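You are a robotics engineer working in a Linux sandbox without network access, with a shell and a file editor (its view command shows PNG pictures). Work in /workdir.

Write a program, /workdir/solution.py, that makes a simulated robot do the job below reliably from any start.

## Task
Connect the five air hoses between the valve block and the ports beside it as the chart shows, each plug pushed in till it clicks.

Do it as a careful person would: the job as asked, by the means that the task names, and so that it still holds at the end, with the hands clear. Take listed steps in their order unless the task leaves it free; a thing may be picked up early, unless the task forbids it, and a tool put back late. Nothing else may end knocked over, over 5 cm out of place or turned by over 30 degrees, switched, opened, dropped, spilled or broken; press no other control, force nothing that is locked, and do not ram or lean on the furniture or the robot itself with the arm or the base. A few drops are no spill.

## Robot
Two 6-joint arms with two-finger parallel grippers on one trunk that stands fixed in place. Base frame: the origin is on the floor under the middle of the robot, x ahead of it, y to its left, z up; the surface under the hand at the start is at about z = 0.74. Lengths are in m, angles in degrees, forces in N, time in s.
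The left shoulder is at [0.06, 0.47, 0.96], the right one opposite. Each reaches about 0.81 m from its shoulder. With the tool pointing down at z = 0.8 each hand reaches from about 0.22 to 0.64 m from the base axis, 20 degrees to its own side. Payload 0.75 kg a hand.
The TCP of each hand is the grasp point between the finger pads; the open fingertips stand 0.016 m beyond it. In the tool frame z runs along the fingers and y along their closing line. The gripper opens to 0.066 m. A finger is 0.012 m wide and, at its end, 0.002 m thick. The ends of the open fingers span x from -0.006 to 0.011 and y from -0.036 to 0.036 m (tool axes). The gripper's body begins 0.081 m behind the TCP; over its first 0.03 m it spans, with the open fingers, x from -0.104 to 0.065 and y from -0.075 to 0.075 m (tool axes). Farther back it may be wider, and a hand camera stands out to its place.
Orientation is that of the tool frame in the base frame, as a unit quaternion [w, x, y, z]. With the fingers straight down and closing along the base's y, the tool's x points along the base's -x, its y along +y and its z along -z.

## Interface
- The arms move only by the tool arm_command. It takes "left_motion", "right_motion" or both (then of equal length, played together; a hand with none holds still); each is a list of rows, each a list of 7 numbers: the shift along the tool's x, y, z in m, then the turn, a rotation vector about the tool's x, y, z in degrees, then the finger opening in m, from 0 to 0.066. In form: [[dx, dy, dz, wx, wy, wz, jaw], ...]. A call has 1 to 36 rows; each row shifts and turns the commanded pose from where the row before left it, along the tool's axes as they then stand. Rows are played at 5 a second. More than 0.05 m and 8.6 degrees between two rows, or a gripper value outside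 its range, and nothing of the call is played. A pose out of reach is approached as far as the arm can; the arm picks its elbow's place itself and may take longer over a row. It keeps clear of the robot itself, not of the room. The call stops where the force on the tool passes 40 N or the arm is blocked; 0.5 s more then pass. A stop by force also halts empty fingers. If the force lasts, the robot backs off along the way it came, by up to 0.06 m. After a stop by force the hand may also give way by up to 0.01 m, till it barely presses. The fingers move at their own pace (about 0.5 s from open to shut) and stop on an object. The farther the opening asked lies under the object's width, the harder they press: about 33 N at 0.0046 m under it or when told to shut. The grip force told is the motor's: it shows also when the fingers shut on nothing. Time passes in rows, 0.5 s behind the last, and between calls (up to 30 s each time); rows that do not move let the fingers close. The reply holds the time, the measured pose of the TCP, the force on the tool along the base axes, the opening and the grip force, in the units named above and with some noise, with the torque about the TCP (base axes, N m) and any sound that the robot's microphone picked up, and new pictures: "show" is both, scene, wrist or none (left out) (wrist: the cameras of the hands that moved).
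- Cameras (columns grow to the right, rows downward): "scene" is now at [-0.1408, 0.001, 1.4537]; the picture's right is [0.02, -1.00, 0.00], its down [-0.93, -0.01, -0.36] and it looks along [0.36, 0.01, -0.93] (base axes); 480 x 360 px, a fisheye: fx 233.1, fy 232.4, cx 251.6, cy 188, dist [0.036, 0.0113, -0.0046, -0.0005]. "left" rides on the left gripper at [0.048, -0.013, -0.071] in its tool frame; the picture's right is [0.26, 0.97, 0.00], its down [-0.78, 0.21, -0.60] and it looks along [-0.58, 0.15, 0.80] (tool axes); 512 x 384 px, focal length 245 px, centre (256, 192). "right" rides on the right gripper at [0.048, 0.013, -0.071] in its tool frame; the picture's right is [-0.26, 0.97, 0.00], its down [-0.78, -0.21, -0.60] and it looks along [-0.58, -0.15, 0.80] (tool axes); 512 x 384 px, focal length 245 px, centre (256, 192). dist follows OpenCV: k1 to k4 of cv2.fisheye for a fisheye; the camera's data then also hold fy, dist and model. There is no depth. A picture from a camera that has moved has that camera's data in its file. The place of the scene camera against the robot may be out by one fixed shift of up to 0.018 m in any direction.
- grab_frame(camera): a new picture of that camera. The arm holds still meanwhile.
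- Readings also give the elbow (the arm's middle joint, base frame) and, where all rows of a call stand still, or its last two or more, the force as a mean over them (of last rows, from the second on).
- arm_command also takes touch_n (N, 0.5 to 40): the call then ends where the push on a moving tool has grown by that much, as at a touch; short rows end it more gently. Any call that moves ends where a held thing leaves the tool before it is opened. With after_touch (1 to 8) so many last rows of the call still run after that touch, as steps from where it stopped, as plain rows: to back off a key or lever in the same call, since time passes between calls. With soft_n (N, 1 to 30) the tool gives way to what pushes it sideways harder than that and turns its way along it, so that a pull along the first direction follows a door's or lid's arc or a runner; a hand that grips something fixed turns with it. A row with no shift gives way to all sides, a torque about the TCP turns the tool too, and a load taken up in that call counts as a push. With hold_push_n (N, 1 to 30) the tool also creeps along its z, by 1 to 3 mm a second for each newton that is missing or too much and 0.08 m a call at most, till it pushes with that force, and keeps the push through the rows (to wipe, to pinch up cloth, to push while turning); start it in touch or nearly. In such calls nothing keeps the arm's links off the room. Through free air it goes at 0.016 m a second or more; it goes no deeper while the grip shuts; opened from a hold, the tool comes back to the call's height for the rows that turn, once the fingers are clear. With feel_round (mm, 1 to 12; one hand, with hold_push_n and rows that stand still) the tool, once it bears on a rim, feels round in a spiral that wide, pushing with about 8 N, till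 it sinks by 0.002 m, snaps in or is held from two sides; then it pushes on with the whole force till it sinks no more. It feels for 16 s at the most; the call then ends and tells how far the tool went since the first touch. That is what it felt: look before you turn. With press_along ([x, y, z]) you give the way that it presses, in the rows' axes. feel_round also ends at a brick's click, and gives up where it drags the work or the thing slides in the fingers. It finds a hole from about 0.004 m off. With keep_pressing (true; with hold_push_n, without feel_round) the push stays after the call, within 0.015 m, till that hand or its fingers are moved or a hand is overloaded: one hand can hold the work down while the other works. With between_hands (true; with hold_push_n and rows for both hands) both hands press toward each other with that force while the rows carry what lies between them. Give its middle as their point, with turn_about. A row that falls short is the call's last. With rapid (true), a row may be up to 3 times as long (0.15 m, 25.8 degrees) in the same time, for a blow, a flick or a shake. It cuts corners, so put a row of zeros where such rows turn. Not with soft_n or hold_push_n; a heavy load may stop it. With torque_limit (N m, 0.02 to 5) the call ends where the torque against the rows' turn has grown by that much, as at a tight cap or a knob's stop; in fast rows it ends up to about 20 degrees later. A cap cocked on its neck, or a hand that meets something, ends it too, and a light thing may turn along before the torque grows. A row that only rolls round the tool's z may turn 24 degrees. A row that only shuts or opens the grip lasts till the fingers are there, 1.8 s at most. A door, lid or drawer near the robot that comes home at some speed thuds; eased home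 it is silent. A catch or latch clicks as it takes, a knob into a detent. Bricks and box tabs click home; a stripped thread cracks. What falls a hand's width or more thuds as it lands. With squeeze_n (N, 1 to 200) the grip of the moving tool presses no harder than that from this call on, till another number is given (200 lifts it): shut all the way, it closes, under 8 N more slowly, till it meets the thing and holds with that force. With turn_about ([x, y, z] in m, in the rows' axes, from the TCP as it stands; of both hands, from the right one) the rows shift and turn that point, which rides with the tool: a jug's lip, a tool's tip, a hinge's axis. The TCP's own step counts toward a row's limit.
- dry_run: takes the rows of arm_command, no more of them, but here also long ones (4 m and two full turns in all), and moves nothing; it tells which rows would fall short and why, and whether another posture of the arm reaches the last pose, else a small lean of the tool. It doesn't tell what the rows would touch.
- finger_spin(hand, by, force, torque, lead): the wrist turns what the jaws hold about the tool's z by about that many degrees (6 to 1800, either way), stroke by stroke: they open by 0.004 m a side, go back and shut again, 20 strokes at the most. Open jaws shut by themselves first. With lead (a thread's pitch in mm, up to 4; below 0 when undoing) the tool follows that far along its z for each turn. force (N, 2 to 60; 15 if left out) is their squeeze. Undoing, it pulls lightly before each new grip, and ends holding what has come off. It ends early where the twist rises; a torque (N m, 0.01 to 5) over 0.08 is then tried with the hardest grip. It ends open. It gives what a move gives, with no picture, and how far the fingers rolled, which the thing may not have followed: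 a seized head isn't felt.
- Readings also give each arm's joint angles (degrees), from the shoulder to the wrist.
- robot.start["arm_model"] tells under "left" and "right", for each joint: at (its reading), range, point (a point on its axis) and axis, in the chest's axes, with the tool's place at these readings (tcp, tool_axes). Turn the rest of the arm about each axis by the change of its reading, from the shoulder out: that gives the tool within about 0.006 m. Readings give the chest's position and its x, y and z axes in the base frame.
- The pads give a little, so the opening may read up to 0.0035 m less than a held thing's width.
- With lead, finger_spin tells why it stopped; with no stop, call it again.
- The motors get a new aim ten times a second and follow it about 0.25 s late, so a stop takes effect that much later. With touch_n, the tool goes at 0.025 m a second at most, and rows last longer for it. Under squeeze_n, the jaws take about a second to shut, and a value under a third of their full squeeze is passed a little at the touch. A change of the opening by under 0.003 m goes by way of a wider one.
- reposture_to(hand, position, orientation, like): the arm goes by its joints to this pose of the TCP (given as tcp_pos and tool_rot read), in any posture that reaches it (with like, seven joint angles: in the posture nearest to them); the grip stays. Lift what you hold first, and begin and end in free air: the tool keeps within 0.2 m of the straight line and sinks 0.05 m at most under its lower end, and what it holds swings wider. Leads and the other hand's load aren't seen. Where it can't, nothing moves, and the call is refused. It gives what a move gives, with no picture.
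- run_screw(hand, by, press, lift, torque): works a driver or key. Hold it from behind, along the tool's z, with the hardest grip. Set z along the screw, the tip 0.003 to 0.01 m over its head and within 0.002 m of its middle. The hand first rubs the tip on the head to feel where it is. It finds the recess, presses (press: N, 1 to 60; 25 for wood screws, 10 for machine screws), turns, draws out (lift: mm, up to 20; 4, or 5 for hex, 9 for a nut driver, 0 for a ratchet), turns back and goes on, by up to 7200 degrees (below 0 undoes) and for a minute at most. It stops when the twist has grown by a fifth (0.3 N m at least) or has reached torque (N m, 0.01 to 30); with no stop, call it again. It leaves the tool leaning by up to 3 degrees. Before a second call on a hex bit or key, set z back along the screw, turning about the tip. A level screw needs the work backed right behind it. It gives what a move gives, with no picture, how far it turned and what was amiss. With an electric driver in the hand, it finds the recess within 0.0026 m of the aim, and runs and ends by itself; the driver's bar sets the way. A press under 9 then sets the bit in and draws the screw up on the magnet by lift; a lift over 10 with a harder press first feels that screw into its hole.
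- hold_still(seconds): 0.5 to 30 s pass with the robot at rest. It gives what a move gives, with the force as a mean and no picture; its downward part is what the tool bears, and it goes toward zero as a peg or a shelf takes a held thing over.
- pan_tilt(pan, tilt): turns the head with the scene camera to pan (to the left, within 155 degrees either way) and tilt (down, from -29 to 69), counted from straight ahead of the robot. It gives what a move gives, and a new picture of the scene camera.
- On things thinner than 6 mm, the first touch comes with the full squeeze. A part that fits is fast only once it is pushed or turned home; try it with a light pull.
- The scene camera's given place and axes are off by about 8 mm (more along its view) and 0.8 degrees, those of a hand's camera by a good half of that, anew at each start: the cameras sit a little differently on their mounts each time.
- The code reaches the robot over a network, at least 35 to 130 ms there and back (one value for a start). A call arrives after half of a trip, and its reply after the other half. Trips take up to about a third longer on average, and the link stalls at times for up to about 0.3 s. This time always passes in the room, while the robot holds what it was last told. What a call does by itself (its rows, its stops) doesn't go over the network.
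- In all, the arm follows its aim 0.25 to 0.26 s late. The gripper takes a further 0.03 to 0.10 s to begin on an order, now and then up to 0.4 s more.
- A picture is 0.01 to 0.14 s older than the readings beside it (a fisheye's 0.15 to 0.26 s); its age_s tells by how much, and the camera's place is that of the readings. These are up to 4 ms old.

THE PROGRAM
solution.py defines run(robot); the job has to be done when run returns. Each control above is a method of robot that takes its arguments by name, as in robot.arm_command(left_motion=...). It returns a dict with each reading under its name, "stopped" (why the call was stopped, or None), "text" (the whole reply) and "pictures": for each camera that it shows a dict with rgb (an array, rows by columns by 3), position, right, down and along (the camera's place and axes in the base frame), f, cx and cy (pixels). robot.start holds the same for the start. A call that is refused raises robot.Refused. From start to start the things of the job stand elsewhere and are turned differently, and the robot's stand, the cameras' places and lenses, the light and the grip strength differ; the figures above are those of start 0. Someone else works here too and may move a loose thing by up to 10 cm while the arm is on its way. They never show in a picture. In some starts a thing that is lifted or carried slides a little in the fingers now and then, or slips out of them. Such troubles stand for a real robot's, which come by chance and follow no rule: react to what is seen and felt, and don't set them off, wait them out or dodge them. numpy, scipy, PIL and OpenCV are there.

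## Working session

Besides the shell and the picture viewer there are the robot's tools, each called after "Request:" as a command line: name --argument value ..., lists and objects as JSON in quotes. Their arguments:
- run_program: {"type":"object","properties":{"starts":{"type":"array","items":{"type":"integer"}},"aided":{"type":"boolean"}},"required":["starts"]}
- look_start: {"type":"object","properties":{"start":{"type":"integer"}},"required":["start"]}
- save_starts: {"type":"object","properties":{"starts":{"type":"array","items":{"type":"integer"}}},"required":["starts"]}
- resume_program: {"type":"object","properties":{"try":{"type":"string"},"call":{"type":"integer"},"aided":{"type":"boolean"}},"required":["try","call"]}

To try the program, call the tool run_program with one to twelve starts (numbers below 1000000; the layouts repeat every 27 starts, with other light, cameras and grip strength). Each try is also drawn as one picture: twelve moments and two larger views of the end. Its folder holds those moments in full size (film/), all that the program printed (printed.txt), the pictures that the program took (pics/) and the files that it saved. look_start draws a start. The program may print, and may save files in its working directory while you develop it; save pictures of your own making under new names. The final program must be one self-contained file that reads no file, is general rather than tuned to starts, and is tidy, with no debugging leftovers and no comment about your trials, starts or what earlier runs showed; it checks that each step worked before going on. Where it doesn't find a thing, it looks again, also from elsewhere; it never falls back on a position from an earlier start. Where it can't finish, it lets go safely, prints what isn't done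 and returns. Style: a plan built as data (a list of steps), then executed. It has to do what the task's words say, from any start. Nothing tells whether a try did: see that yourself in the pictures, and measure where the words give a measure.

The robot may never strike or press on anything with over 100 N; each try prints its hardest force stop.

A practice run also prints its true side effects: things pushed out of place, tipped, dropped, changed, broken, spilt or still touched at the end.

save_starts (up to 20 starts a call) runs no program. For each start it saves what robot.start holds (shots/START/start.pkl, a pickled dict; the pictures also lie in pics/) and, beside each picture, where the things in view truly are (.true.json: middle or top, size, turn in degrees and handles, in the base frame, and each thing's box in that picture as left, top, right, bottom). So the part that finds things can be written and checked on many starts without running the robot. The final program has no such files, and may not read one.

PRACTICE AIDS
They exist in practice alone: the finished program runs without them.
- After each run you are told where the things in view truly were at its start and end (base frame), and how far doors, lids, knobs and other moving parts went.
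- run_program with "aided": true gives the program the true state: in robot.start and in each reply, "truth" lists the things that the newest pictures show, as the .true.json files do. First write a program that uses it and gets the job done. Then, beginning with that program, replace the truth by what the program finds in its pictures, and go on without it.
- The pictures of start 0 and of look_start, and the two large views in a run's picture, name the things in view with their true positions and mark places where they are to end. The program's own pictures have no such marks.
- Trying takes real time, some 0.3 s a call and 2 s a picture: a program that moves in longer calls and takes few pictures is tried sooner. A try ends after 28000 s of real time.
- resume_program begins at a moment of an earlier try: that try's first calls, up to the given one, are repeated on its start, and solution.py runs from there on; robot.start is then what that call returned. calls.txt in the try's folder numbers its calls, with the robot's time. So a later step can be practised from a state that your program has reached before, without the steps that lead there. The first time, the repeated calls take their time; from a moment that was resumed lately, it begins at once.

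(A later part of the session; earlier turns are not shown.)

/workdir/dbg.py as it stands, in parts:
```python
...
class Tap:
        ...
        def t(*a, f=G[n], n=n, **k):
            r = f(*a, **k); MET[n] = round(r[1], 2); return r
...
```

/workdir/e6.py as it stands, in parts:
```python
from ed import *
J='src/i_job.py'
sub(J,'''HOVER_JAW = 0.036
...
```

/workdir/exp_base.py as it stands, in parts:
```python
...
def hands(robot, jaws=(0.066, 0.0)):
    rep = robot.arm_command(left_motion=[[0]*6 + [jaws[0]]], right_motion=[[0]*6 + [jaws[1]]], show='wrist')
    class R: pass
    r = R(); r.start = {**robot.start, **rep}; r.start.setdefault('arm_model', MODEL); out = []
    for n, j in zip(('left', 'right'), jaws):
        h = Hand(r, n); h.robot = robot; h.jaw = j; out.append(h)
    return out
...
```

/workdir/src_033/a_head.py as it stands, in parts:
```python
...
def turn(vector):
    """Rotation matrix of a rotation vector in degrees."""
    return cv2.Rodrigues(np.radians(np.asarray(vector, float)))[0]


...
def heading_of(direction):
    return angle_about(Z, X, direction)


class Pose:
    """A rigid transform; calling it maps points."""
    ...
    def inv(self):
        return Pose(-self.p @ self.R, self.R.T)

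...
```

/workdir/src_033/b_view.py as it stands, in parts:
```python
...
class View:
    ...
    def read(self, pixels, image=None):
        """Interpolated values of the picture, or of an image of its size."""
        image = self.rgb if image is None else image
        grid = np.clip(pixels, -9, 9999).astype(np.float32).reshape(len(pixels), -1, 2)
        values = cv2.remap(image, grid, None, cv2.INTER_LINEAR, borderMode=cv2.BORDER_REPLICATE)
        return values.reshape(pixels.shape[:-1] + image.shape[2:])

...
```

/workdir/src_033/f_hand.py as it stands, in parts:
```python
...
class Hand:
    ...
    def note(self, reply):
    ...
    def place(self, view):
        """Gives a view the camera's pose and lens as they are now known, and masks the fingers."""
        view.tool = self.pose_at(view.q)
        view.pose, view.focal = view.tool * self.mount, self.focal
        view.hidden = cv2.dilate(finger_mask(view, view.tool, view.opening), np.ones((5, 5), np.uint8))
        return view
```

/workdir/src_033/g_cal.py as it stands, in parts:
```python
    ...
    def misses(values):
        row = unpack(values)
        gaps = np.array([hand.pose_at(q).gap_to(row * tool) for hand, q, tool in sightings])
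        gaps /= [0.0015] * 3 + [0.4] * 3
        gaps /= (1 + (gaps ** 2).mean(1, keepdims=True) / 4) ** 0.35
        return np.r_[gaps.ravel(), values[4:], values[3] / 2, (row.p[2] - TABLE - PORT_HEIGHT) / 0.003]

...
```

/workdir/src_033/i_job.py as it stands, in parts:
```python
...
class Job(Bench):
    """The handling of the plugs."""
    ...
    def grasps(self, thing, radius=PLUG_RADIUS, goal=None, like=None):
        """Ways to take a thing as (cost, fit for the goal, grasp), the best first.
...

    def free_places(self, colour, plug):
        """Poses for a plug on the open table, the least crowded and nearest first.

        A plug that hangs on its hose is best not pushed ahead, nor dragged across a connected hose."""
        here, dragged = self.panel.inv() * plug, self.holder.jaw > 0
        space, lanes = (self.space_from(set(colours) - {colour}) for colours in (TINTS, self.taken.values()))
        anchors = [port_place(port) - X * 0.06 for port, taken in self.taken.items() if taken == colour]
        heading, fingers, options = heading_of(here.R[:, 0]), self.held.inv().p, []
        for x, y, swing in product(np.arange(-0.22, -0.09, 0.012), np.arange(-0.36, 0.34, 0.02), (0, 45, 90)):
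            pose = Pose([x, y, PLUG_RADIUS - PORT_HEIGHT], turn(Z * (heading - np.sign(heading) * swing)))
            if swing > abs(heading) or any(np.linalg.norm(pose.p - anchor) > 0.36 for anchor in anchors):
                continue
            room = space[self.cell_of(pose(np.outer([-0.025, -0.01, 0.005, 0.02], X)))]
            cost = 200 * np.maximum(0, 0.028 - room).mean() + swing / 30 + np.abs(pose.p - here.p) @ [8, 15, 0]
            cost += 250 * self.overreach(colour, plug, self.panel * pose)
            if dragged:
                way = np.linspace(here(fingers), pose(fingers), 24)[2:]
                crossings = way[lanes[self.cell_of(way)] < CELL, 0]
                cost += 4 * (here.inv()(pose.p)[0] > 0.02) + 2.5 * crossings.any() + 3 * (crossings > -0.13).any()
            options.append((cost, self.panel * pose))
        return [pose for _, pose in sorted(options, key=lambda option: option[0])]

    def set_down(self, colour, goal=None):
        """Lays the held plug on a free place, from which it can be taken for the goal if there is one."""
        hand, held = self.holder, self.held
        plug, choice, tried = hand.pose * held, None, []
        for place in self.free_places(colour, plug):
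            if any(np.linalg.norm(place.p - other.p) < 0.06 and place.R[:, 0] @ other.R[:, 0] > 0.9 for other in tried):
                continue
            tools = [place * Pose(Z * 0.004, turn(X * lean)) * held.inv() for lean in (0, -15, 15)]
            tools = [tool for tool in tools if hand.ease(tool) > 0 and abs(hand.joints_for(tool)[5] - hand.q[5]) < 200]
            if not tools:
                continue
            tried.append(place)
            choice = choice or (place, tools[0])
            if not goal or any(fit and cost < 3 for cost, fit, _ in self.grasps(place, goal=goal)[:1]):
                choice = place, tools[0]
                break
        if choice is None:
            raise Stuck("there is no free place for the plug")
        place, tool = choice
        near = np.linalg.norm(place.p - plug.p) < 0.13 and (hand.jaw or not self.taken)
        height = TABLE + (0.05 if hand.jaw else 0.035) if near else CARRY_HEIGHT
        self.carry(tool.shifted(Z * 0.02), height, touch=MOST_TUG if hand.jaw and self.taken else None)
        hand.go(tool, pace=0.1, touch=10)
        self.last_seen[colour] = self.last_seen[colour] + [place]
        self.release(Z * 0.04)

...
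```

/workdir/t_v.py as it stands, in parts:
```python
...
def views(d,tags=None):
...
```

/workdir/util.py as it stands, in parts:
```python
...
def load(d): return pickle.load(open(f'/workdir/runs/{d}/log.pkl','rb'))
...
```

View /workdir/v/a.png

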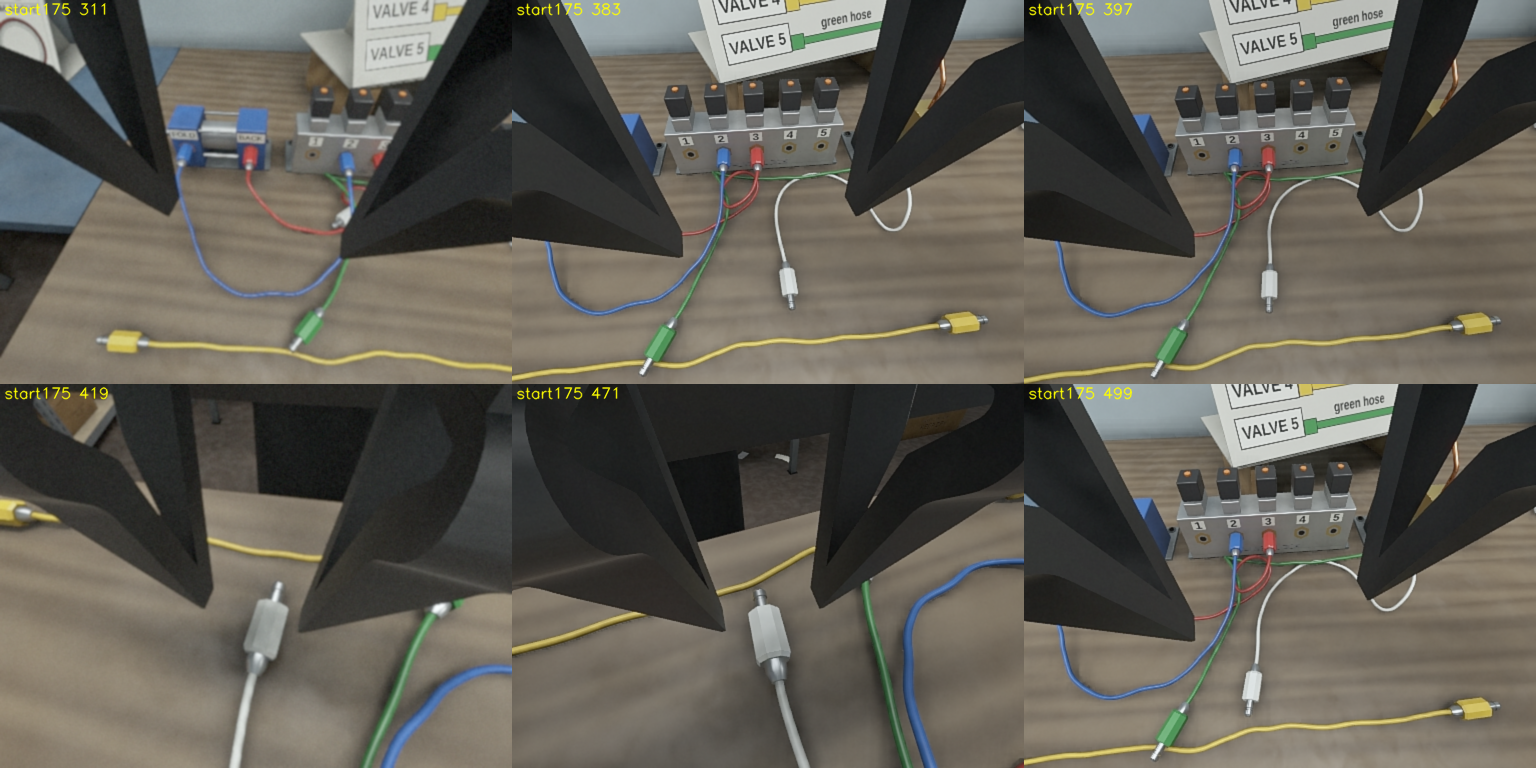

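```bash
cd /workdir && cat > t_spring.py <<'E'
import re,glob,numpy as np
P=r'<(-?\d+) (-?\d+) (-?[\d.]+) h(-?\d+)'
w=lambda a:(a+180)%360-180
for f in sorted(glob.glob('runs/0[23]*/out.txt')):
    last=None; hose=False; down=None
    for l in open(f):
        l=re.sub(' +',' ',l)
        m=re.search(r'(\d+) pick \((\w+) '+P,l)
        if m:
            cur=(m[2],float(m[3]),float(m[4]),float(m[6]))
            if down and last and cur[0]==last[0] and np.hypot(cur[1]-down[0],cur[2]-down[1])<80 and abs(w(down[2]-last[3]))>25:
                print(f[5:-8],m[1],'hose' if hose else 'plug','from',last[1:],'to',down,'got',cur[1:],'swing',w(down[2]-last[3]),'kept',w(cur[3]-last[3]))
            last=cur; hose=False; down=None
        if 'pick_by_hose (' in l: hose=True
        m=re.search(r'set_down -> '+P,l)
        if m: down=(float(m[1]),float(m[2]),float(m[4]))
E
python t_spring.py | cut -c1-170
```

```text
020_start25 477 plug from (-23.0, 245.0, 80.0) to (-100.0, 260.0, 0.0) got (-93.0, 270.0, 94.0) swing -80.0 kept 14.0
020_start6 315 plug from (-185.0, -223.0, -116.0) to (-172.0, -180.0, -0.0) got (-186.0, -240.0, -51.0) swing 116.0 kept 65.0
021_start16 372 plug from (-221.0, 106.0, 82.0) to (-100.0, -60.0, 0.0) got (-100.0, -55.0, 2.0) swing -82.0 kept -80.0
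021_start8 112 plug from (-125.0, 301.0, 102.0) to (-160.0, 260.0, -1.0) got (-156.0, 298.0, 51.0) swing -103.0 kept -51.0
024_start17 127 plug from (-7.0, 250.0, -93.0) to (-172.0, 260.0, 56.0) got (-170.0, 262.0, 40.0) swing 149.0 kept 133.0
025_start12 290 plug from (-158.0, 98.0, 120.0) to (-100.0, 100.0, 1.0) got (-92.0, 132.0, 31.0) swing -119.0 kept -89.0
025_start19 323 plug from (-157.0, -42.0, 50.0) to (-148.0, -60.0, 6.0) got (-148.0, -54.0, 20.0) swing -44.0 kept -30.0
025_start19 507 plug from (-190.0, -186.0, -73.0) to (-100.0, -300.0, -1.0) got (-94.0, -300.0, 31.0) swing 72.0 kept 104.0
027_start121 375 hose from (-95.0, -143.0, -137.0) to (-100.0, -120.0, -90.0) got (-108.0, -156.0, -123.0) swing 47.0 kept 14.0
027_start122 179 plug from (-118.0, 25.0, 86.0) to (-100.0, 200.0, 1.0) got (-98.0, 205.0, 16.0) swing -85.0 kept -70.0
027_start123 267 hose from (-120.0, 66.0, -119.0) to (-160.0, 40.0, 62.0) got (-152.0, 29.0, 44.0) swing -179.0 kept 163.0
027_start124 108 hose from (-31.0, 194.0, -103.0) to (-124.0, 180.0, 79.0) got (-126.0, 181.0, 74.0) swing -178.0 kept 177.0
027_start124 130 plug from (-126.0, 181.0, 74.0) to (-100.0, 260.0, 1.0) got (-96.0, 305.0, 51.0) swing -73.0 kept -23.0
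032_start145 193 plug from (-181.0, -173.0, -101.0) to (-124.0, 0.0, -0.0) got (-156.0, -2.0, 82.0) swing 101.0 kept -177.0
032_start151 78 plug from (-44.0, -196.0, 94.0) to (-100.0, -240.0, -91.0) got (-35.0, -236.0, -86.0) swing 175.0 kept -180.0
032_start171 348 hose from (-173.0, -36.0, -120.0) to (-136.0, 320.0, 109.0) got (-156.0, 325.0, 143.0) swing -131.0 kept -97.0
033_start135 187 plug from (-126.0, -122.0, -86.0) to (-124.0, 0.0, 0.0) got (-125.0, -8.0, 22.0) swing 86.0 kept 108.0
033_start141 329 plug from (-176.0, 119.0, 138.0) to (-100.0, 100.0, 85.0) got (-101.0, 102.0, 101.0) swing -53.0 kept -37.0
033_start169 222 plug from (-206.0, -84.0, -174.0) to (-184.0, -20.0, -123.0) got (-182.0, -31.0, -106.0) swing 51.0 kept 68.0
033_start173 239 plug from (-105.0, 303.0, 110.0) to (-124.0, 260.0, 1.0) got (-132.0, 310.0, 44.0) swing -109.0 kept -66.0
033_start174 379 plug from (-181.0, -63.0, 110.0) to (-124.0, -100.0, 13.0) got (-125.0, -102.0, 3.0) swing -97.0 kept -107.0
033_start175 397 plug from (-172.0, -24.0, -177.0) to (-172.0, -20.0, 135.0) got (-170.0, 9.0, 172.0) swing -48.0 kept -11.0
033_start175 415 plug from (-170.0, 9.0, 172.0) to (-172.0, 0.0, 131.0) got (-173.0, 11.0, 176.0) swing -41.0 kept 4.0
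033_start175 433 plug from (-173.0, 11.0, 176.0) to (-184.0, 20.0, 130.0) got (-187.0, 23.0, 173.0) swing -46.0 kept -3.0
033_start175 450 plug from (-187.0, 23.0, 173.0) to (-184.0, 20.0, 126.0) got (-189.0, 23.0, 174.0) swing -47.0 kept 1.0
033_start175 469 plug from (-189.0, 23.0, 174.0) to (-184.0, 20.0, 126.0) got (-185.0, 28.0, 173.0) swing -48.0 kept -1.0
033_start175 484 plug from (-185.0, 28.0, 173.0) to (-184.0, 20.0, 125.0) got (-191.0, 34.0, 164.0) swing -48.0 kept -9.0
033_start175 728 plug from (-196.0, 40.0, 171.0) to (-196.0, 40.0, 129.0) got (-199.0, 46.0, 154.0) swing -42.0 kept -17.0
033_start175 797 plug from (-219.0, -20.0, -170.0) to (-220.0, -20.0, -77.0) got (-226.0, -23.0, -104.0) swing 93.0 kept 66.0
033_start175 813 plug from (-226.0, -23.0, -104.0) to (-184.0, -20.0, -59.0) got (-213.0, -20.0, -97.0) swing 45.0 kept 7.0
033_start198 343 hose from (-139.0, 125.0, 125.0) to (-100.0, 120.0, 67.0) got (-92.0, 120.0, 86.0) swing -58.0 kept -39.0
```

```bash
cd /workdir && python - <<'E'
import re
p='src/i_job.py'; s=open(p).read()
s=s.replace('''    def free_places(self, colour, plug):
        """Poses for a plug on the open table, the least crowded and nearest first.

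        A plug that hangs on its hose is best not pushed ahead, nor dragged across a connected hose."""
''','''    def free_places(self, colour, plug, side):
        """Poses for a plug on the open table, the least crowded and nearest first.

        Its nose is swung toward the ports by way of its own side, if that is known.
        A plug that hangs on its hose is best not pushed ahead, nor dragged across a connected hose."""
''')
s=s.replace('''        heading, fingers, options = heading_of(here.R[:, 0]), self.held.inv().p, []
        for x, y, swing in product(np.arange(-0.22, -0.09, 0.012), np.arange(-0.36, 0.34, 0.02), (0, 45, 90)):
''','''        heading, fingers, options = heading_of(here.R[:, 0]), self.held.inv().p, []
        heading += 360 * side * (heading * side < -150)
        for x, y, swing in product(np.arange(-0.22, -0.09, 0.012), np.arange(-0.36, 0.34, 0.02), (0, 45, 90, 130)):
''')
s=s.replace('''    def set_down(self, colour, goal=None):
''','''    def sprung_back(self, place, plug):
        """Where a plug that is laid down turned comes to lie as its hose turns it back; the farther after misses."""
        most = min(40 * self.misses, 50)
        swing = np.clip(heading_of(place.R.T @ plug.R[:, 0]), -most, most)
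        return place * Pose(X * -0.04, turn(Z * swing)) * Pose(X * 0.04)

    def set_down(self, colour, goal=None):
''')
s=s.replace('''        for place in self.free_places(colour, plug):
''','''        for place in self.free_places(colour, plug, goal[1] if goal else 0):
''')
s=s.replace('''            if not goal or any(fit and cost < 3 for cost, fit, _ in self.grasps(place, goal=goal)[:1]):
''','''            rest = self.sprung_back(place, plug)
            if not goal or any(fit and cost < 3 for cost, fit, _ in self.grasps(rest, goal=goal)[:1]):
''')
open(p,'w').write(s)
E
sh mk.sh; cat replay.py; cat mk.sh; sed -n 1,60p dbg.py
```

```text
from t_fr import *
import lib
class End(Exception): pass
class Replay:
    Refused=type('Refused',(Exception,),{})
    def __init__(s,d): s.L=load(d); s.start=s.L[0][2]; s.i=0
    def __getattr__(s,n):
        def f(**k):
            s.i+=1
            if s.i>=len(s.L): raise End
            return s.L[s.i][2]
        return f
cd /workdir; cat src/*.py dbg.py > solution.py; python -m py_compile solution.py


# ======== development harness
import pickle, contextlib, time, traceback, sys
np.set_printoptions(precision=4, suppress=True, linewidth=170)
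LIMIT = 10 ** 6
class Tap:
    def __init__(s, robot):
        s.r, s.start, s.Refused, s.log, s.truth = robot, robot.start, robot.Refused, [], []
    def __getattr__(s, n):
        def f(**k):
            if len(s.log) > LIMIT: raise RuntimeError('call limit of the harness')
            try: rep = getattr(s.r, n)(**k)
            except s.Refused as e:
                say('! refused', n, e); raise
            s.log.append((n, k, rep))
            if rep.get('truth'): s.truth = rep['truth']
            if rep.get('stopped') or rep.get('heard') not in (None, 'snap'): say('!', rep.get('heard'), (rep.get('stopped') or '')[11:70], rep.get('stops so far', ''))
            return rep
        return f
VIEWS = []; FEED = []; FP = []; DEPTH = [0]
def say(*a): print('%4d' % len(TAP.log), '  ' * DEPTH[0], *a)
def mm(v): return (np.array(v)*1000).round(1)
def keep(tag, v, **k):
    c = lambda x: ('Pose', x.p, x.R) if isinstance(x, Pose) else x
    VIEWS.append(dict(tag=tag, call=len(TAP.log), pose=c(v.pose), tool=c(v.tool), focal=v.focal, opening=v.opening, q=v.q, **{a: c(b) for a, b in k.items()}))
def short(x):
    if isinstance(x, Pose):
        e = JOB.panel.inv() * x if JOB.panel else x
        return '<%.0f %.0f %.1f h%.0f t%.0f>' % (*(e.p * 1000 + [0, 0, 45]), heading_of(e.R[:, 0]), np.degrees(e.R[2, 0]))
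    if isinstance(x, Grasp): return f'G({x.hand.name[0]} f{x.flip} p{x.pitch} l{x.lean} j{x.jaw*1000:.0f} room{JOB.clearance(x.open,x.jaw)*1000:.0f} ease{x.hand.ease(x.open):.0f})'
    if isinstance(x, Hand): return x.name
    if isinstance(x, View): return ''
    if isinstance(x, (list, tuple)): return '(' + ' '.join(short(y) for y in x) + ')'
    if isinstance(x, dict): return ' '.join(f'{k}:{short(y)}' for k, y in x.items())
    if isinstance(x, (float, np.floating)): return '%.3g' % x
    return str(x)
def truly(colour, p):
    T = [t for t in TAP.truth if t['name'] == colour + ' hose plug']
    if not T: return ''
    t = min(T, key=lambda t: np.linalg.norm(t['centre'] - p.p))
    return f"err{mm(p([.002,0,0]) - t['centre'])} {(heading_of(p.R[:,0]) - t['yaw']) % 180 - 90:.0f} tilt{t.get('tilt')}"
def wrap(cls, name, enter=False, after=None):
    f = getattr(cls, name)
    def g(s, *a, **k):
        if enter: say(name, short(a)); DEPTH[0] += 1
        try: r = f(s, *a, **k)
        except Stuck:
            if name == 'spot_plug': keep('nospot', a[0], colour=a[1], plug=a[2], panel=s.panel, taken=dict(s.taken))
            raise
        finally: DEPTH[0] -= enter
        try: x = after(s, r, *a, **k) if after else short(r)
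        except Exception as e: x = 'hook failed %r' % e
        if x and x != 'None': say(name, '->', x)
        return r
    setattr(cls, name, g)
def hooks():
    init = Job.__init__
    def i2(s, r):
        global JOB
```

```bash
cd /workdir && cat t_drag.py | head -40; cat src/h_cell.py
```

```text
from t_v import *
import re
for d in sorted(glob.glob('runs/'+sys.argv[1]+'*')):
    d=d[5:]; L=load(d); T=open(f'runs/{d}/out.txt').read().split('\n'); o=[]
    for j,l in enumerate(T):
        if 'spot_hose' in l and 'G(' in T[j+1]:
            c=int(l.split()[0]); g=re.search(r'G\((\w) f\d+ (p\S+ l\S+)',T[j+1]); h={'l':'left','r':'right'}[g[1]]; i=c+1
            jaw=lambda i:(L[i][1].get(h+'_motion') or [[9]*7])[-1][6]
            while i<c+14 and not (jaw(i)<.004 or L[i][2].get('pictures')): i+=1
            if jaw(i)>.004: o.append('-'); continue
            k=i
            while jaw(k)<.004 or jaw(k)==9: k+=1
            r=lambda i,n:L[i][2][h+'_'+n]
            ok=r(k-1,'grasp_force')>1.5
            o.append(f"{'' if ok else 'X'}{c} {g[2]} Fz{r(i-2,'contact_force')[2]:.0f},{r(i-1,'contact_force')[2]:.0f},{r(i,'contact_force')[2]:.0f} o"+'/'.join(f"{r(n,'opening')*1e3:.1f}" for n in range(i,min(k,i+3 if not ok else i+1)))+f" F{r(i,'grasp_force'):.0f}")
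    print(d[9:],' | '.join(o))


# ---------------------------------------------------------------- the bench

# Looks at the ports for calibration: (y aimed at, yaw, pitch, lean, distance), for the left hand.
CALIBRATION_LOOKS = [(0.06, -5, 35, -15, 0.19), (0.10, 35, 20, 0, 0.22), (0.14, 25, 8, 15, 0.22),
                     (0.16, -5, 15, -18, 0.20), (0.12, -40, 25, 0, 0.22), (0.02, -35, 5, 12, 0.22),
                     (0.08, 0, 25, 0, 0.16)]
# Places from which the table is searched, in the frame of the ports.
STATIONS = [(-0.20, y, 0.17) for y in (0.31, 0.155, 0.0, -0.16, -0.32)]
MORE_STATIONS = [(x, y, height) for x, height in ((-0.13, 0.12), (-0.25, 0.13))
                 for y in (0.38, 0.24, 0.08, -0.08, -0.24, -0.39)]
CHART_STATIONS = [(x, y + aside, height)
                  for x, aside, height in ((-0.22, 0, 0.24), (-0.15, 0, 0.21), (-0.19, 0.04, 0.23))
                  for y in (0.11, 0.02, -0.07, -0.16, 0.20)]
TRAVEL_HEIGHT = TABLE + 0.17
CELL = 0.004
# The table's near and left edges, in the frame of the ports. A blue bench adjoins the left one.
NEAR_EDGE, LEFT_EDGE = -0.285, 0.39
BESIDE_TABLE = lattice((0.3, 0.05), (0.2, 0.05), (0, 1)) + [-0.1, LEFT_EDGE + 0.2, -PORT_HEIGHT]


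class Bench:
    """What is known of the ports and the hoses, and the looking that finds it out."""

    def __init__(self, robot):
        self.hands = [Hand(robot, "left"), Hand(robot, "right")]
        self.panel, self.sightings = None, []
        self.lines, self.taken = [], {}
        self.last_seen = {colour: [] for colour in TINTS}
        self.phantoms = {colour: [] for colour in TINTS}
        x, y = np.mgrid[NEAR_EDGE:0.0:CELL, -0.47:LEFT_EDGE:CELL]
        self.cells = np.dstack([x, y, 0 * x + 0.004 - PORT_HEIGHT])
        self.cover = {colour: np.zeros(x.shape, bool) for colour in TINTS}

    @property
    def table(self):
        return self.panel.p[2] - PORT_HEIGHT

    def boxes(self):
        return FIXTURE + [seated_box(port) for port in self.taken]

    def clearance(self, tool, opening):
        return clearance(self.panel.inv() * tool, opening, self.boxes())

    def travel(self, hand, pose, up=Z, **options):
        """Takes an empty hand to a pose over everything on the table, with the other hand out of the way."""
        for other in self.hands:
            if other is not hand:
                self.park(other)
        return self.fly(hand, pose, up, **options)

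    def fly(self, hand, pose, up=Z, **options):
        away = unit(Z - hand.pose.R[:, 2] * [2, 2, 1])
        if self.panel and self.clearance(hand.pose, WIDE) < 0.004:
            hand.go(hand.pose.shifted(away * 0.03 - X * 0.025), pace=0.5)
        if hand.jaw < WIDE and hand.pose.p[2] < TRAVEL_HEIGHT - 0.03:
            hand.grip(WIDE)
        via = [end.p + way * max(0, TRAVEL_HEIGHT - end.p[2]) / way[2] for end, way in ((hand.pose, away), (pose, up))]
        return hand.go(pose, via, **options)

    def park(self, hand):
        if np.linalg.norm(hand.pose.p - hand.rest.p) > 0.06:
            self.fly(hand, hand.rest, jaw=WIDE)

    def find_panel(self):
        """Finds the row of ports roughly with each hand's camera, from as many places as it takes."""
        for hand in sorted(self.hands, key=lambda hand: -hand.pose.p[1] * hand.side):
            pose = Pose(hand.rest.p + [0.03, -0.03 * hand.side, 0], attitude(-20 * hand.side, 20))
            hand.finger_views = [hand.go(pose, jaw=jaw, look=True) for jaw in (WIDE, 0.04, 0.018)]
            find_mount(hand, hand.finger_views)
        for hand in self.hands:
            self.first_sighting(hand)

    def first_sighting(self, hand):
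        for x, y in ((0.37, 0.08), (0.35, 0.2), (0.41, 0.0), (0.31, 0.12), (0.44, 0.14), (0.34, -0.06)):
            pose = Pose([x, y * hand.side, TABLE + 0.14], attitude(-10 * hand.side, 40))
            view = self.travel(hand, pose, jaw=WIDE, look=True)
            for ahead in (0.15, 0.20, 0.11, 0.26):
                expected = Pose([x + ahead, 0, TABLE + PORT_HEIGHT])
                seen = search_panel(view, expected, [0.04, 0.12, 0.012, 4, 4, 5], Pose(view.tool.p))
                if seen:
                    self.sightings.append((hand, view.q, seen.inv() * view.tool))
                    self.panel = fit_faults(self.hands, self.sightings, self.panel or Pose(seen.p))
                    return
        raise Stuck(f"the {hand.name} camera did not find the ports")

    def calibrate(self, name):
        """Learns the lens, the camera's seat and the arm's faults from several looks at the ports."""
        hand, looks = next(hand for hand in self.hands if hand.name == name), []
        for y, yaw, pitch, lean, distance in CALIBRATION_LOOKS:
            R = self.panel.R @ attitude(yaw * hand.side, pitch, lean * hand.side)
            back = R @ (unit([-0.36, 0, 0.93]) * distance + hand.mount.p * [1, 0, 1])
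            poses = (Pose(self.panel(Y * (y + more) * hand.side) - back, R) for more in np.arange(0, 0.2, 0.03))
            pose = next((pose for pose in poses if hand.ease(pose) > 4), None)
            if pose is None:
                continue
            view = hand.go(pose, look=True) if looks else self.travel(hand, pose, jaw=WIDE, look=True)
            seen = search_panel(view, self.panel, [0.015] * 3 + [4] * 3, Pose(view.tool.p))
            if seen:
                looks.append((view, view.pose.inv() * seen))
                self.sightings.append((hand, view.q, seen.inv() * view.tool))
                self.panel = fit_faults(self.hands, self.sightings, self.panel)
        if len(looks) < 2:
            raise Stuck(f"the {hand.name} camera saw the ports too seldom")
        outline, spread = panel_outline(), [0.02] * 3 + [5] * 3
        for view, seen in looks:
            fit_outline(view, outline, view.pose * seen, spread + [0.04], pivot=view.pose, reaches=(3, 3, 2))
        hand.focal = np.median([view.focal for view, _ in looks], 0)
        find_mount(hand, hand.finger_views)
        self.sightings = [sighting for sighting in self.sightings if sighting[0] is not hand]
        for view, seen in looks:
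            hand.place(view)
            seen = fit_outline(view, outline, view.pose * seen, spread, pivot=view.pose, reaches=(7, 5, 3, 2))[0]
            self.sightings.append((hand, view.q, seen.inv() * view.tool))
        self.panel = fit_faults(self.hands, self.sightings, self.panel)

    def look_from(self, station, pitch):
        """A view with the hand on whose side a station lies; from farther back if it cannot reach that."""
        place = self.panel(station)
        hand = self.hands[int(place[1] < 0)]
        poses = [Pose(place - X * back, attitude(-10 * hand.side, pitch)) for back in (0, 0.03, 0.06, 0.09)]
        return self.travel(hand, max(poses, key=lambda pose: min(hand.ease(pose), 0)), jaw=WIDE, look=True)

    def read_chart(self):
        """Reads which hose joins which two ports, from as many places as it takes to be sure."""
        sums, counts = np.zeros((3, 5, 5)), np.zeros((3, 5, 1))
        for station in CHART_STATIONS:
            view = self.look_from(station, 24)
            chart = find_chart(view, self.panel)
            readings = chart_readings(view, chart) if chart else np.zeros_like(sums)
            legible = (readings.max(2, keepdims=True) > 0.7) & (readings[1:].max() > 0.8)
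            sums, counts = sums + readings * legible, counts + legible
            choices, margins = zip(*(pair_off(scores) for scores in sums / np.maximum(counts, 1)))
            if min(margins * np.sqrt(counts.min((1, 2)))) > 0.1:
                break
        if min(margins) < 0.03:
            raise Stuck("the chart could not be read")
        names = [list(TINTS)] + [column[-1] for column in COLUMNS]
        self.lines = [tuple(texts[choice] for texts, choice in zip(names, line)) for line in zip(*choices)]

    def table_masks(self, view):
        """Hides the fixture and the seated plugs in a view, and sorts the rest by colour."""
        if view.masks is None:
            shares = lattice((0.5, 0.25), (0.5, 0.05), (0.5, 0.25)) + 0.5
            for low, high in self.boxes():
                low = np.add(low, X * 0.004)
                hide(view, self.panel, low + (high - low) * shares, 1)
            bench = np.zeros_like(view.hidden)
            paint(bench, 1, view, self.panel, BESIDE_TABLE)
            view.masks = colour_masks(view, bench > 0)
        return view.masks

    def look_down(self, station):
        """Looks at the table from above, and notes where hoses cover it."""
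        view = self.look_from(station, 0)
        masks = self.table_masks(view)
        pixels = view.project(self.panel(self.cells))
        seen = view.shows(pixels) & (np.abs(self.cells[..., 1] - station[1]) < 0.25)
        for colour, mask in masks.items():
            self.cover[colour][seen] = view.read(pixels, cv2.blur(mask, (3, 3)))[seen] > 0.3
        return view

    def cell_of(self, places):
        index = np.rint((np.asarray(places) - self.cells[0, 0])[..., :2] / CELL).astype(int)
        return tuple(np.clip(index, 0, np.array(self.cells.shape[:2]) - 1).T)

    def space_from(self, colours):
        """For each cell of the table, its distance from these hoses, also where they arch out of their ports."""
        covered = np.any([self.cover[colour] & (colour in colours) for colour in TINTS], 0)
        for port, colour in self.taken.items():
            covered |= (np.abs(self.cells - port_place(port)) < [0.14, 0.008, 1]).all(2) & (colour in colours)
        return ndi.distance_transform_edt(~covered) * CELL if covered.any() else np.ones(covered.shape)

    def hose_end(self, colour, start):
        """Follows a hose over the table from a place to its far end. Tells how a plug would lie there, or None."""
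        labels, count = ndi.label(ndi.binary_dilation(self.cover[colour], iterations=4))
        if not count:
            return None
        rest = labels == np.bincount(labels[labels > 0]).argmax()
        gaps = np.linalg.norm(self.cells - start, axis=2) + 9 * ~rest
        front = gaps == gaps.min()
        while front.any():
            end, rest = self.cells[front][0], rest & ~front
            front = ndi.binary_dilation(front, np.ones((3, 3))) & rest
        hose = self.cells[self.cover[colour]]
        tip, behind = (hose[np.linalg.norm(hose - end, axis=1) < within].mean(0) for within in (0.03, 0.08))
        return self.panel * Pose(tip, turn(Z * heading_of(tip - behind)))

    def search_from(self, station, colours):
        """The plugs that are seen from a station, as (colour, quality, pose)."""
        view = self.look_down(station)
        window = self.panel * Pose([-0.135, np.clip(station[1], -0.27, 0.27), PLUG_RADIUS - PORT_HEIGHT])
        return [(colour, *found) for colour in colours
                for found in find_plugs(view, view.masks[colour], colour, window, (0.195, 0.21))]

    def loose_count(self, colour):
        return 2 - list(self.taken.values()).count(colour)

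    def survey(self, colours):
        """Searches the table till the loose plugs of these colours are seen; first where they last were."""
        hints = [self.panel.inv()(plug.p)[1] for colour in colours for plug in self.last_seen[colour]]
        first = sorted(STATIONS, key=lambda station: min([abs(station[1] - y) > 0.085 for y in hints], default=0))
        found = {colour: [] for colour in colours}
        for count, station in enumerate(first + MORE_STATIONS, 1):
            for colour, quality, plug in self.search_from(station, colours):
                quality -= 0.1 * sum(np.linalg.norm(place - plug.p) < 0.015 for place in self.phantoms[colour])
                rivals = [fit for fit in found[colour] if np.linalg.norm(fit[1].p - plug.p) < 0.015]
                others = [fit for fit in found[colour] if fit not in rivals]
                best = max(rivals + [(quality, plug)], key=lambda fit: fit[0])
                found[colour] = sorted(others + [best], key=lambda fit: -fit[0])
            sure = 0.72 if count < len(STATIONS) else 0.62
            if all(sum(fit[0] > sure for fit in found[colour]) >= self.loose_count(colour) for colour in colours):
                break
        for colour in colours:
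            self.last_seen[colour] = [plug for _, plug in found[colour][:self.loose_count(colour)]]
        return {colour: self.last_seen[colour] for colour in colours}

    def spot_plug(self, view, colour, expected):
        """The plug of this colour near the expected pose in a close view, on the table or raised on hoses."""
        mask, found = self.table_masks(view)[colour], []
        for height in (0, 0.012, 0.026, 0.042):
            window = Pose([*expected.p[:2], self.table + PLUG_RADIUS + height])
            found += [(quality - height - np.linalg.norm(plug.p - expected.p), plug)
                      for quality, plug in find_plugs(view, mask, colour, window, (0.07, 0.07), height > 0)]
            if any(quality > 0.8 for quality, _ in found):
                break
        if not found:
            self.phantoms[colour].append(expected.p)
            raise Stuck(f"the {colour} plug is no longer where it was seen")
        return max(found, key=lambda fit: fit[0])[1]

    def hose_near(self, view, colour, place, within):
        window = Pose([*place[:2], self.table + 2 * HOSE_RADIUS])
        return find_hose(view, self.table_masks(view), colour, window, (within, within))

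    def spot_hose(self, view, colour, expected):
        """The piece of this hose that lies nearest to the expected pose in a close view."""
        pieces = [piece for _, piece in self.hose_near(view, colour, expected.p, 0.05)]
        if not pieces:
            raise Stuck(f"the {colour} hose is no longer where it was seen")
        piece = min(pieces, key=lambda piece: np.linalg.norm(piece.p - expected.p))
        along = np.clip(piece.inv()(expected.p)[0], -0.008, 0.008)
        return piece * Pose(X * along, turn(Z * 180 * (piece.R[:, 0] @ expected.R[:, 0] < 0)))

    def plug_in_port(self, view, colour, port):
        """The row of ports in a view, and how far the plug of this colour stands out of its port; or None."""
        panel = track_panel(view, self.panel, 0.005, [0.002] * 3 + [0.5] * 3, self.taken)[0]
        home, mask, fits = panel * Pose(port_place(port) - X * BODY[-1, 0]), colour_masks(view)[colour], []
        for start in np.arange(0, 0.011, 0.002):
            plug, met = fit_outline(view, plug_outline(colour, seated=True), home * Pose(X * -start),
                                    [0.003, 0.0006, 0.0006, 12, 3, 3], pivot=home * Pose(X * 0.018), reaches=(3, 2, 2))
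            out = -home.inv()(plug.p)[0]
            if met > 0.3 and body_share(view, mask, plug) > 0.2:
                fits.append((met - 4 * abs(out), out))
        return (panel, max(fits)[1]) if fits else None
```

```bash
cd /workdir && cat src/f_hand.py; sed -n 60,140p dbg.py | cut -c1-220
```

```text
# ---------------------------------------------------------------- a hand

WIDE = 0.066
FINGERS_DOWN = np.diag([-1.0, 1.0, -1.0])
# Spread of an arm's faults: six joint zeros, the wrist's sag, the tool's and the shoulder's place.
FAULT_SPREAD = np.r_[1, 1, 1, 3, 3, 3, 5, np.full(3, 0.002), np.full(3, 0.002)]
# Degrees by which the joints trail their aims: by friction alone, and for each metre that the hand is held out.
FRICTION_LAG = np.array([0.14, 0, 0.1, 0.14, 0.14, 0.14])
LOADED_FRICTION_LAG, SAG = np.array([0, 1.55, 1.1, 0, 0, 0]), np.array([0, 2.4, 1.2, 0, 0, 0])
# N m for each degree that a joint is kept from its aim.
STIFFNESS = np.array([1.3, 4.6, 3.9, 1.3, 2.5, 0.3])


class Stuck(Exception):
    """A step could not be done as planned."""


def attitude(yaw=0.0, pitch=0.0, lean=0.0):
    """Tool axes: the fingers point down and `pitch` toward the heading `yaw`, leaning about that heading."""
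    return turn(Z * yaw) @ turn(X * lean) @ turn(Y * -pitch) @ FINGERS_DOWN


class Hand:
    """An arm with its gripper and camera. Poses are true ones: readings corrected by the known faults."""

    def __init__(self, robot, name):
        start = robot.start
        self.robot, self.name, self.side = robot, name, 1 if name == "left" else -1
        self.arm = Kinematics(start["arm_model"][name], Pose(start["chest position"]))
        self.faults, self.popped = np.zeros(len(FAULT_SPREAD)), False
        self.note(start)
        self.aim, self.adrift, self.jaw = self.read, True, WIDE
        self.drag, self.trim, self.push = np.zeros(6), np.zeros(6), np.zeros(3)
        view = View(start["pictures"][name])
        self.stated_mount = self.mount = self.read.inv() * view.pose
        self.focal, self.finger_views = view.focal, []
        self.rest = Pose([0.30, 0.38 * self.side, TABLE + 0.24], attitude())

    def note(self, reply):
        w, x, y, z = reply[f"{self.name}_tool_rot"]
        self.read = Pose(reply[f"{self.name}_tcp_pos"], Rotation.from_quat([x, y, z, w]).as_matrix())
        self.q = self.arm.refine(np.array(reply[f"{self.name}_joint angles"])[self.arm.used], self.read)
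        self.force = np.array(reply[f"{self.name}_contact_force"])
        self.opening, self.squeeze = reply[f"{self.name}_opening"], reply[f"{self.name}_grasp_force"]
        self.clicked = any(sound in str(reply.get("heard")) for sound in ("snap", "click"))
        self.popped |= "pop" in str(reply.get("heard"))
        self.reply = reply

    def joint_faults(self, q):
        tool, jacobian = self.arm.forward(q)
        lever = np.degrees(jacobian[2]) + np.cross(jacobian[3:].T, tool.R @ Z * -0.12)[:, 2]
        return self.faults[:6] + self.faults[6] * lever * [0, 0, 0, 1, 1, 0]

    def pose_at(self, q):
        return Pose(self.faults[10:]) * self.arm.forward(q + self.joint_faults(q))[0] * Pose(self.faults[7:10])

    @property
    def pose(self):
        return self.pose_at(self.q)

    def posture(self, pose):
        return self.arm.posture(pose.shifted(-self.faults[10:] - pose.R @ self.faults[7:10]))

    def joints_for(self, pose):
        """Joint readings at which the tool truly has this pose."""
        q = self.posture(pose)
        if q is None:
            raise Stuck(f"the {self.name} arm cannot reach {np.round(pose.p, 3)}")
        return q - self.joint_faults(q - self.faults[:6])

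    def ease(self, pose):
        """Degrees by which a pose keeps clear of a stretched arm, a straight wrist, the joints' ends and the trunk."""
        q = self.posture(pose)
        if q is None:
            return -90.0
        q -= self.faults[:6]
        ends = np.minimum(q - self.arm.range[:, 0], self.arm.range[:, 1] - q).min()
        return min((q[2] - 20) / 2, q[4] - 8, (130 - abs(q[3])) / 3, ends - 6, 400 * trunk_gap(self.arm.forward(q)[0]))

    def toward(self, near, place):
        """Joint readings with the wrist of `near` that bring the tool to a place, or as close as the arm reaches."""
        target = self.arm.forward(near)[0].shifted(place - self.pose_at(near).p)
        inward = unit((self.arm.points[1] - place) * [1, 1, 0])
        for short in np.arange(0, 0.1, 0.005):
            q = self.arm.refine(near, target.shifted(inward * short), joints=3)
            if q[2] > 16 and q[1] < self.arm.range[1, 1] - 2:
                break
        return q

    def route(self, q, pose, via=(), pace=1.0):
        """Joint readings on the way to a pose. The tool runs straight from point to point, and the
        wrist turns evenly: between the first and the last point of `via`, if there are several."""
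        goal = self.joints_for(pose)
        corners = np.array([self.pose_at(q).p, *via, pose.p])
        lengths = np.linalg.norm(np.diff(corners, axis=0), axis=1) + 1e-6
        shares = lengths * ([0, *np.ones(len(via) - 1), 0] if len(via) > 1 else 1)
        marks = np.r_[0, np.cumsum(shares)] / shares.sum()
        path = [q]
        for leg, length in enumerate(lengths):
            swing = np.abs(goal - q).max() * (marks[leg + 1] - marks[leg])
            for along in np.linspace(0, 1, int(max(length / 0.035, swing / 7.5) / pace) + 2)[1:]:
                wrist = (q + (goal - q) * np.interp(along, (0, 1), marks[leg:leg + 2]))[3:]
                place = corners[leg] + (corners[leg + 1] - corners[leg]) * along
                path.append(self.toward(np.r_[path[-1][:3], wrist], place))
        return np.array(path[:-1] + [goal])

    def play(self, aims, rest=0, show="none", **options):
        """Sends a series of aims (in the robot's own reckoning) as rows. Tells why they were stopped."""
        rows = []
        for aim in aims:
            gap = self.aim.gap_to(aim)
            count = int(max(np.linalg.norm(gap[:3]) / 0.048, np.linalg.norm(gap[3:]) / 8.4)) + 1
            for _ in range(count):
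                after = self.aim.moved(gap / count)
                step, self.aim = self.aim.inv() * after, after
                rows.append([*step.p.tolist(), *turn_of(step.R).tolist(), self.jaw])
        rows += [[0.0] * 6 + [self.jaw]] * rest
        for first in range(0, len(rows), 36):
            motion = {f"{self.name}_motion": rows[first:first + 36]}
            self.note(self.robot.arm_command(**motion, **options, show=show if first + 36 >= len(rows) else "none"))
            if self.reply["stopped"] or "out of reach" in self.reply["text"]:
                self.aim, self.adrift = self.read, True
                return self.reply["stopped"] or "sent out of reach"
        return None

    def aim_for(self, q):
        """The aim that brings the joints to q, against weight and friction, and gives the wanted push."""
        levers = np.degrees(self.arm.forward(q)[1][:3])
        friction = self.drag * (FRICTION_LAG + LOADED_FRICTION_LAG * np.abs(levers[2]))
        return self.arm.forward(q + SAG * levers[2] + friction + self.trim + self.push @ levers / STIFFNESS)[0]

    def anchor(self):
        """Sets the robot's aim, which a move that falls short leaves unknown, so that the tool stays where it is."""
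        self.drag, self.push = np.zeros(6), np.zeros(3)
        aim = self.aim_for(self.q)
        x, y, z, w = Rotation.from_matrix(aim.R).as_quat()
        with suppress(self.robot.Refused):
            self.note(self.robot.reposture_to(hand=self.name, position=aim.p.tolist(), orientation=[w, x, y, z],
                                              like=list(self.reply[f"{self.name}_joint angles"])))
            self.aim, self.adrift = aim, False

    def go(self, pose, via=(), jaw=None, pace=1.0, rest=1, touch=None, push=0.0, free=True, look=False):
        """Moves to a pose and ends there with a push. Moves that end in `free` air trim the aim.

        With `look` it returns the camera's view; with `touch`, whether that force ended the move."""
        if self.adrift:
            self.anchor()
        path, aims = self.route(self.q, pose, via, pace), []
        self.jaw = self.jaw if jaw is None else float(jaw)
        for left, before, q in zip(range(len(path) - 1, 0, -1), path, path[1:]):
            self.drag = np.clip(self.drag + (q - before) / 0.08, -1, 1)
            self.trim *= np.exp(-np.abs(q - before) / 12)
            self.push += (push - self.push) / left
            aims.append(self.aim_for(q))
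        stopped = self.play(aims, rest + look, "wrist" if look else "none", **({"touch_n": touch} if touch else {}))
        self.adrift |= free and np.linalg.norm(pose.p - self.pose.p) > 0.006
        if touch:
            return bool(stopped)
        if stopped:
            raise Stuck(f"the {self.name} arm was {stopped}")
        if free:
            self.trim = np.clip(self.trim + 0.6 * np.clip(path[-1] - self.q, -0.4, 0.4), -0.7, 0.7)
        return self.view() if look else None

    def settle(self, pose, within, across):
        """Corrects till the fingertips are where the pose wants them, as seen along `across`."""
        for _ in range(5):
            if np.linalg.norm(np.cross(pose(Z * 0.012) - self.pose(Z * 0.012), across)) < within:
                break
            self.go(pose)

    def grip(self, jaw):
        """Opens or shuts the fingers; once more if a stop has halted them."""
        self.jaw = float(jaw)
        if self.play([], rest=4):
            self.play([], rest=4)

    def view(self):
        """The hand camera's latest picture."""
        view = View(self.reply["pictures"][self.name])
        view.q, view.opening = self.q, self.opening
        return self.place(view)

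    def place(self, view):
        """Gives a view the camera's pose and lens as they are now known, and masks the fingers."""
        view.tool = self.pose_at(view.q)
        view.pose, view.focal = view.tool * self.mount, self.focal
        view.hidden = cv2.dilate(finger_mask(view, view.tool, view.opening), np.ones((5, 5), np.uint8))
        return view
        global JOB
        JOB = s; init(s, r)
    Job.__init__ = i2
    view = Hand.view
    def v2(s):
        global LAST
        LAST = view(s); return LAST
    Hand.view = v2
    G = globals(); MET = {}
    for n in ('track_held', 'track_panel'):
        def t(*a, f=G[n], n=n, **k):
            r = f(*a, **k); MET[n] = round(r[1], 2); return r
        G[n] = t
    def cal(s, r, name):
        h = s.hands[name == 'right']; e = [h.pose_at(q).gap_to(s.panel*t)*[1000,1000,1000,1,1,1] for g, q, t in s.sightings if g is h]
        return f'{name} n{len(e)} panel {s.panel.p} {turn_of(s.panel.R)[2]:.1f} f{h.focal[0]:.1f} mount{mm(h.mount.p)} faults{h.faults[:7].round(1)} max{np.abs(e).max(0).round(1)}'
    def sf(s, r, st, colours):
        keep('survey', LAST, panel=s.panel, station=st, taken=dict(s.taken), found=[(c, q, p.p, p.R) for c, q, p in r])
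        return short(st[:2]) + ' ' + ' '.join(f'{c[0]}{q:.2f}{short(p)}' for c, q, p in r)
    def spot(s, r, v, c, ex):
        keep('spot', v, colour=c, plug=r, panel=s.panel, taken=dict(s.taken)); return short(r) + f' crowd{crowding(v, v.masks, set(TINTS) - {c}, r):.2f} ' + truly(c, r)
    def heldtxt(s): return f"held{mm(s.held.p)} p{np.degrees(np.arcsin(s.held.R[2,0])):.0f} met{MET.get('track_held')} open{s.holder.opening}"
    def pick(s, r, c, *a):
        keep('held', LAST, colour=c, plug=LAST.tool * s.held); return f'{r} {heldtxt(s)} {truly(c, LAST.tool * s.held)}'
    def aim(s, r, v, c, port, panel):
        keep('aim', v, colour=c, plug=v.tool * s.held, panel=r, port=port, taken=dict(s.taken))
        return f"tip{mm((r.inv() * v.tool * s.held)(TIP) - port_place(port))} d{mm(r(port_place(port)) - panel(port_place(port)))} met{MET['track_panel']} {heldtxt(s)}"
    def feed(s, r, panel, port, roll):
        t = ' '.join(FEED); FEED.clear(); FP.clear(); return f'{r} {t}'
    f0 = Job.feed
    def f1(s, *a):
        FP[:] = a[:2]
        try: return f0(s, *a)
        finally: FP.clear()
    Job.feed = f1
    def seated(s, r, v, c, port): keep('seated', v, colour=c, port=port, panel=s.panel, taken=dict(s.taken), ok=r and r[1]); return f'{port} {r and mm(r[1])} ' + str([t['centre'][0] for t in TAP.truth if t['name'] == c +
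    def go(s, r, pose, *a, **k):
        e = s.pose.gap_to(pose)
        if FP:
            FEED.append('%.1f,%.1f,%.1f' % tuple(JOB.tip_at(*FP) * 1000) + ('P%.0f' % np.linalg.norm(s.push) if s.push.any() else '') + '*' * s.clicked); return
        if (k.get('touch') and (r or np.linalg.norm(e[:3]) > .003)) or np.linalg.norm(e[:3]) > .007 or np.linalg.norm(e[3:]) > 4:
            return f"{r if k.get('touch') else ''} off{mm(-e[:3])} {np.linalg.norm(e[3:]):.0f} F{s.force} open{s.opening}" + (f' q{s.q.round()} want{s.joints_for(pose).round()}' if np.linalg.norm(e[:3]) > .012 else '')
    wrap(Job, 'calibrate', after=cal); wrap(Job, 'search_from', after=sf); wrap(Job, 'spot_plug', after=spot); wrap(Job, 'spot_hose', after=lambda s, r, v, c, e: keep('hose', v, colour=c, plug=r, panel=s.panel, taken=dic
    wrap(Job, 'pick', True, pick); wrap(Job, 'aim_at', after=aim); wrap(Job, 'feed', after=feed); wrap(Job, 'plug_in_port', after=seated); wrap(Hand, 'go', after=go)
    wrap(Job, 'set_down', True, lambda s, r, c, *a: short(s.last_seen[c][-1])); wrap(Job, 'push_home', True); wrap(Job, 'let_go', True); wrap(Job, 'check_ports', True)
    wrap(Job, 'look_from', after=lambda s, r, st, p: keep('chart', r, panel=s.panel) if p else None)
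    wrap(Job, 'slide_for', after=lambda s, r, *a: r is not None and 'SLIDE')
    wrap(Job, 'is_covered', after=lambda s, r, *a: r and 'COVERED')
    wrap(Job, 'read_chart', True, lambda s, r: str(s.lines))
    for n in ('pick_by_hose', 'push_again', 'draw_through', 'bring_out'):
        if hasattr(Job, n): wrap(Job, n, True)
main = run
def run(robot):
    global TAP
    TAP = Tap(robot); hooks(); t0 = time.time()
    try:
        with open('out.txt', 'w', buffering=1) as f, contextlib.redirect_stdout(f):
            main(TAP); print('real', round(time.time() - t0), 'cpu', round(time.process_time()))
    finally:
        pickle.dump(VIEWS, open('views.pkl', 'wb'))
        pickle.dump([('start', {}, robot.start)] + TAP.log, open('log.pkl', 'wb'))
```

```bash
cd /workdir && cat > t_sd.py <<'E'
import glob,time,pickle,sys
exec(''.join(open(f).read() for f in sorted(glob.glob('src/*.py'))))
d='runs/033_start175'
L=pickle.load(open(d+'/log.pkl','rb')); V=pickle.load(open(d+'/views.pkl','rb'))
P=lambda t:Pose(t[1],t[2])
class R:
    Refused=KeyError; start=L[0][2]
for v in V:
    if v['tag']=='held' and v['colour']=='white' and v['call']>370 and v['call']<820:
        job=Job(R); s=[u for u in V if u['tag']=='survey' and u['call']<v['call']][-1]
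        job.panel,job.taken=P(s['panel']),s['taken']
        rep=L[v['call']][2]
        if not rep.get('pictures'): continue
        name=list(rep['pictures'])[0]
        hand=job.hands[name=='right']; hand.note(rep); hand.jaw=0
        job.holder,job.held=hand,P(v['tool']).inv()*P(v['plug'])
        job.carry=lambda *a,**k:None; hand.go=lambda *a,**k:None; job.release=lambda *a:None
        f=lambda x:'<%.0f %.0f h%.0f>'%(*((job.panel.inv()*x).p[:2]*1000),heading_of(x.R[:,0]))
        out=[]
        for m in (0,0.5,2):
            job.misses=m; t=time.time(); job.set_down('white',('1',1)); p=job.last_seen['white'][-1]
            out.append(f(p)+f(job.sprung_back(p,hand.pose*job.held))+' %.0fs'%(time.time()-t))
        print(v['call'],name,f(hand.pose*job.held),*out)
E
python t_sd.py
```

```text
377 right <-145 37 h139> <-148 100 h139><-148 100 h139> 2s <-148 100 h139><-148 100 h139> 3s <-148 100 h139><-148 100 h139> 3s
391 right <-167 -29 h173> <-172 -20 h128><-172 -20 h128> 6s <-172 -20 h128><-181 -30 h148> 7s <-172 -20 h83><-204 -30 h133> 15s
407 left <-170 2 h176> <-184 0 h131><-184 0 h131> 7s <-184 0 h131><-193 -11 h151> 7s <-196 0 h176><-196 0 h176> 18s
425 left <-175 7 h174> <-184 0 h129><-184 0 h129> 7s <-184 0 h129><-193 -10 h149> 8s <-160 80 h44><-191 92 h94> 18s
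443 left <-156 12 h171> <-184 20 h126><-184 20 h126> 8s <-184 20 h126><-194 10 h146> 9s <-172 20 h81><-205 11 h131> 20s
461 left <-154 16 h171> <-184 20 h126><-184 20 h126> 7s <-184 20 h126><-194 10 h146> 7s <-196 20 h171><-196 20 h171> 14s
478 right <-153 17 h163> <-184 20 h118><-184 20 h118> 7s <-184 20 h118><-195 12 h138> 7s <-172 20 h73><-206 15 h123> 17s
493 right <-157 17 h161> <-184 20 h116><-184 20 h116> 7s <-184 20 h116><-195 12 h136> 7s <-172 20 h71><-206 17 h121> 17s
720 left <-195 32 h174> <-196 40 h129><-196 40 h129> 8s <-208 -20 h129><-217 -30 h149> 12s <-196 40 h174><-196 40 h174> 21s
736 right <-198 36 h149> <-196 -20 h149><-196 -20 h149> 3s <-196 -20 h149><-196 -20 h149> 3s <-196 -20 h149><-196 -20 h149> 3s
774 right <-209 -17 h-180> <-208 -20 h135><-208 -20 h135> 6s <-208 -20 h135><-216 -31 h155> 6s <-208 -20 h90><-239 -34 h140> 14s
790 left <-220 -23 h-167> <-220 0 h148><-220 0 h148> 6s <-220 -20 h-167><-220 -20 h-167> 26s <-220 -20 h-167><-220 -20 h-167> 25s
806 left <-223 -31 h-104> <-184 -20 h-59><-184 -20 h-59> 10s <-184 -20 h-59><-197 -25 h-79> 11s <-160 80 h-14><-182 54 h-64> 30s
```

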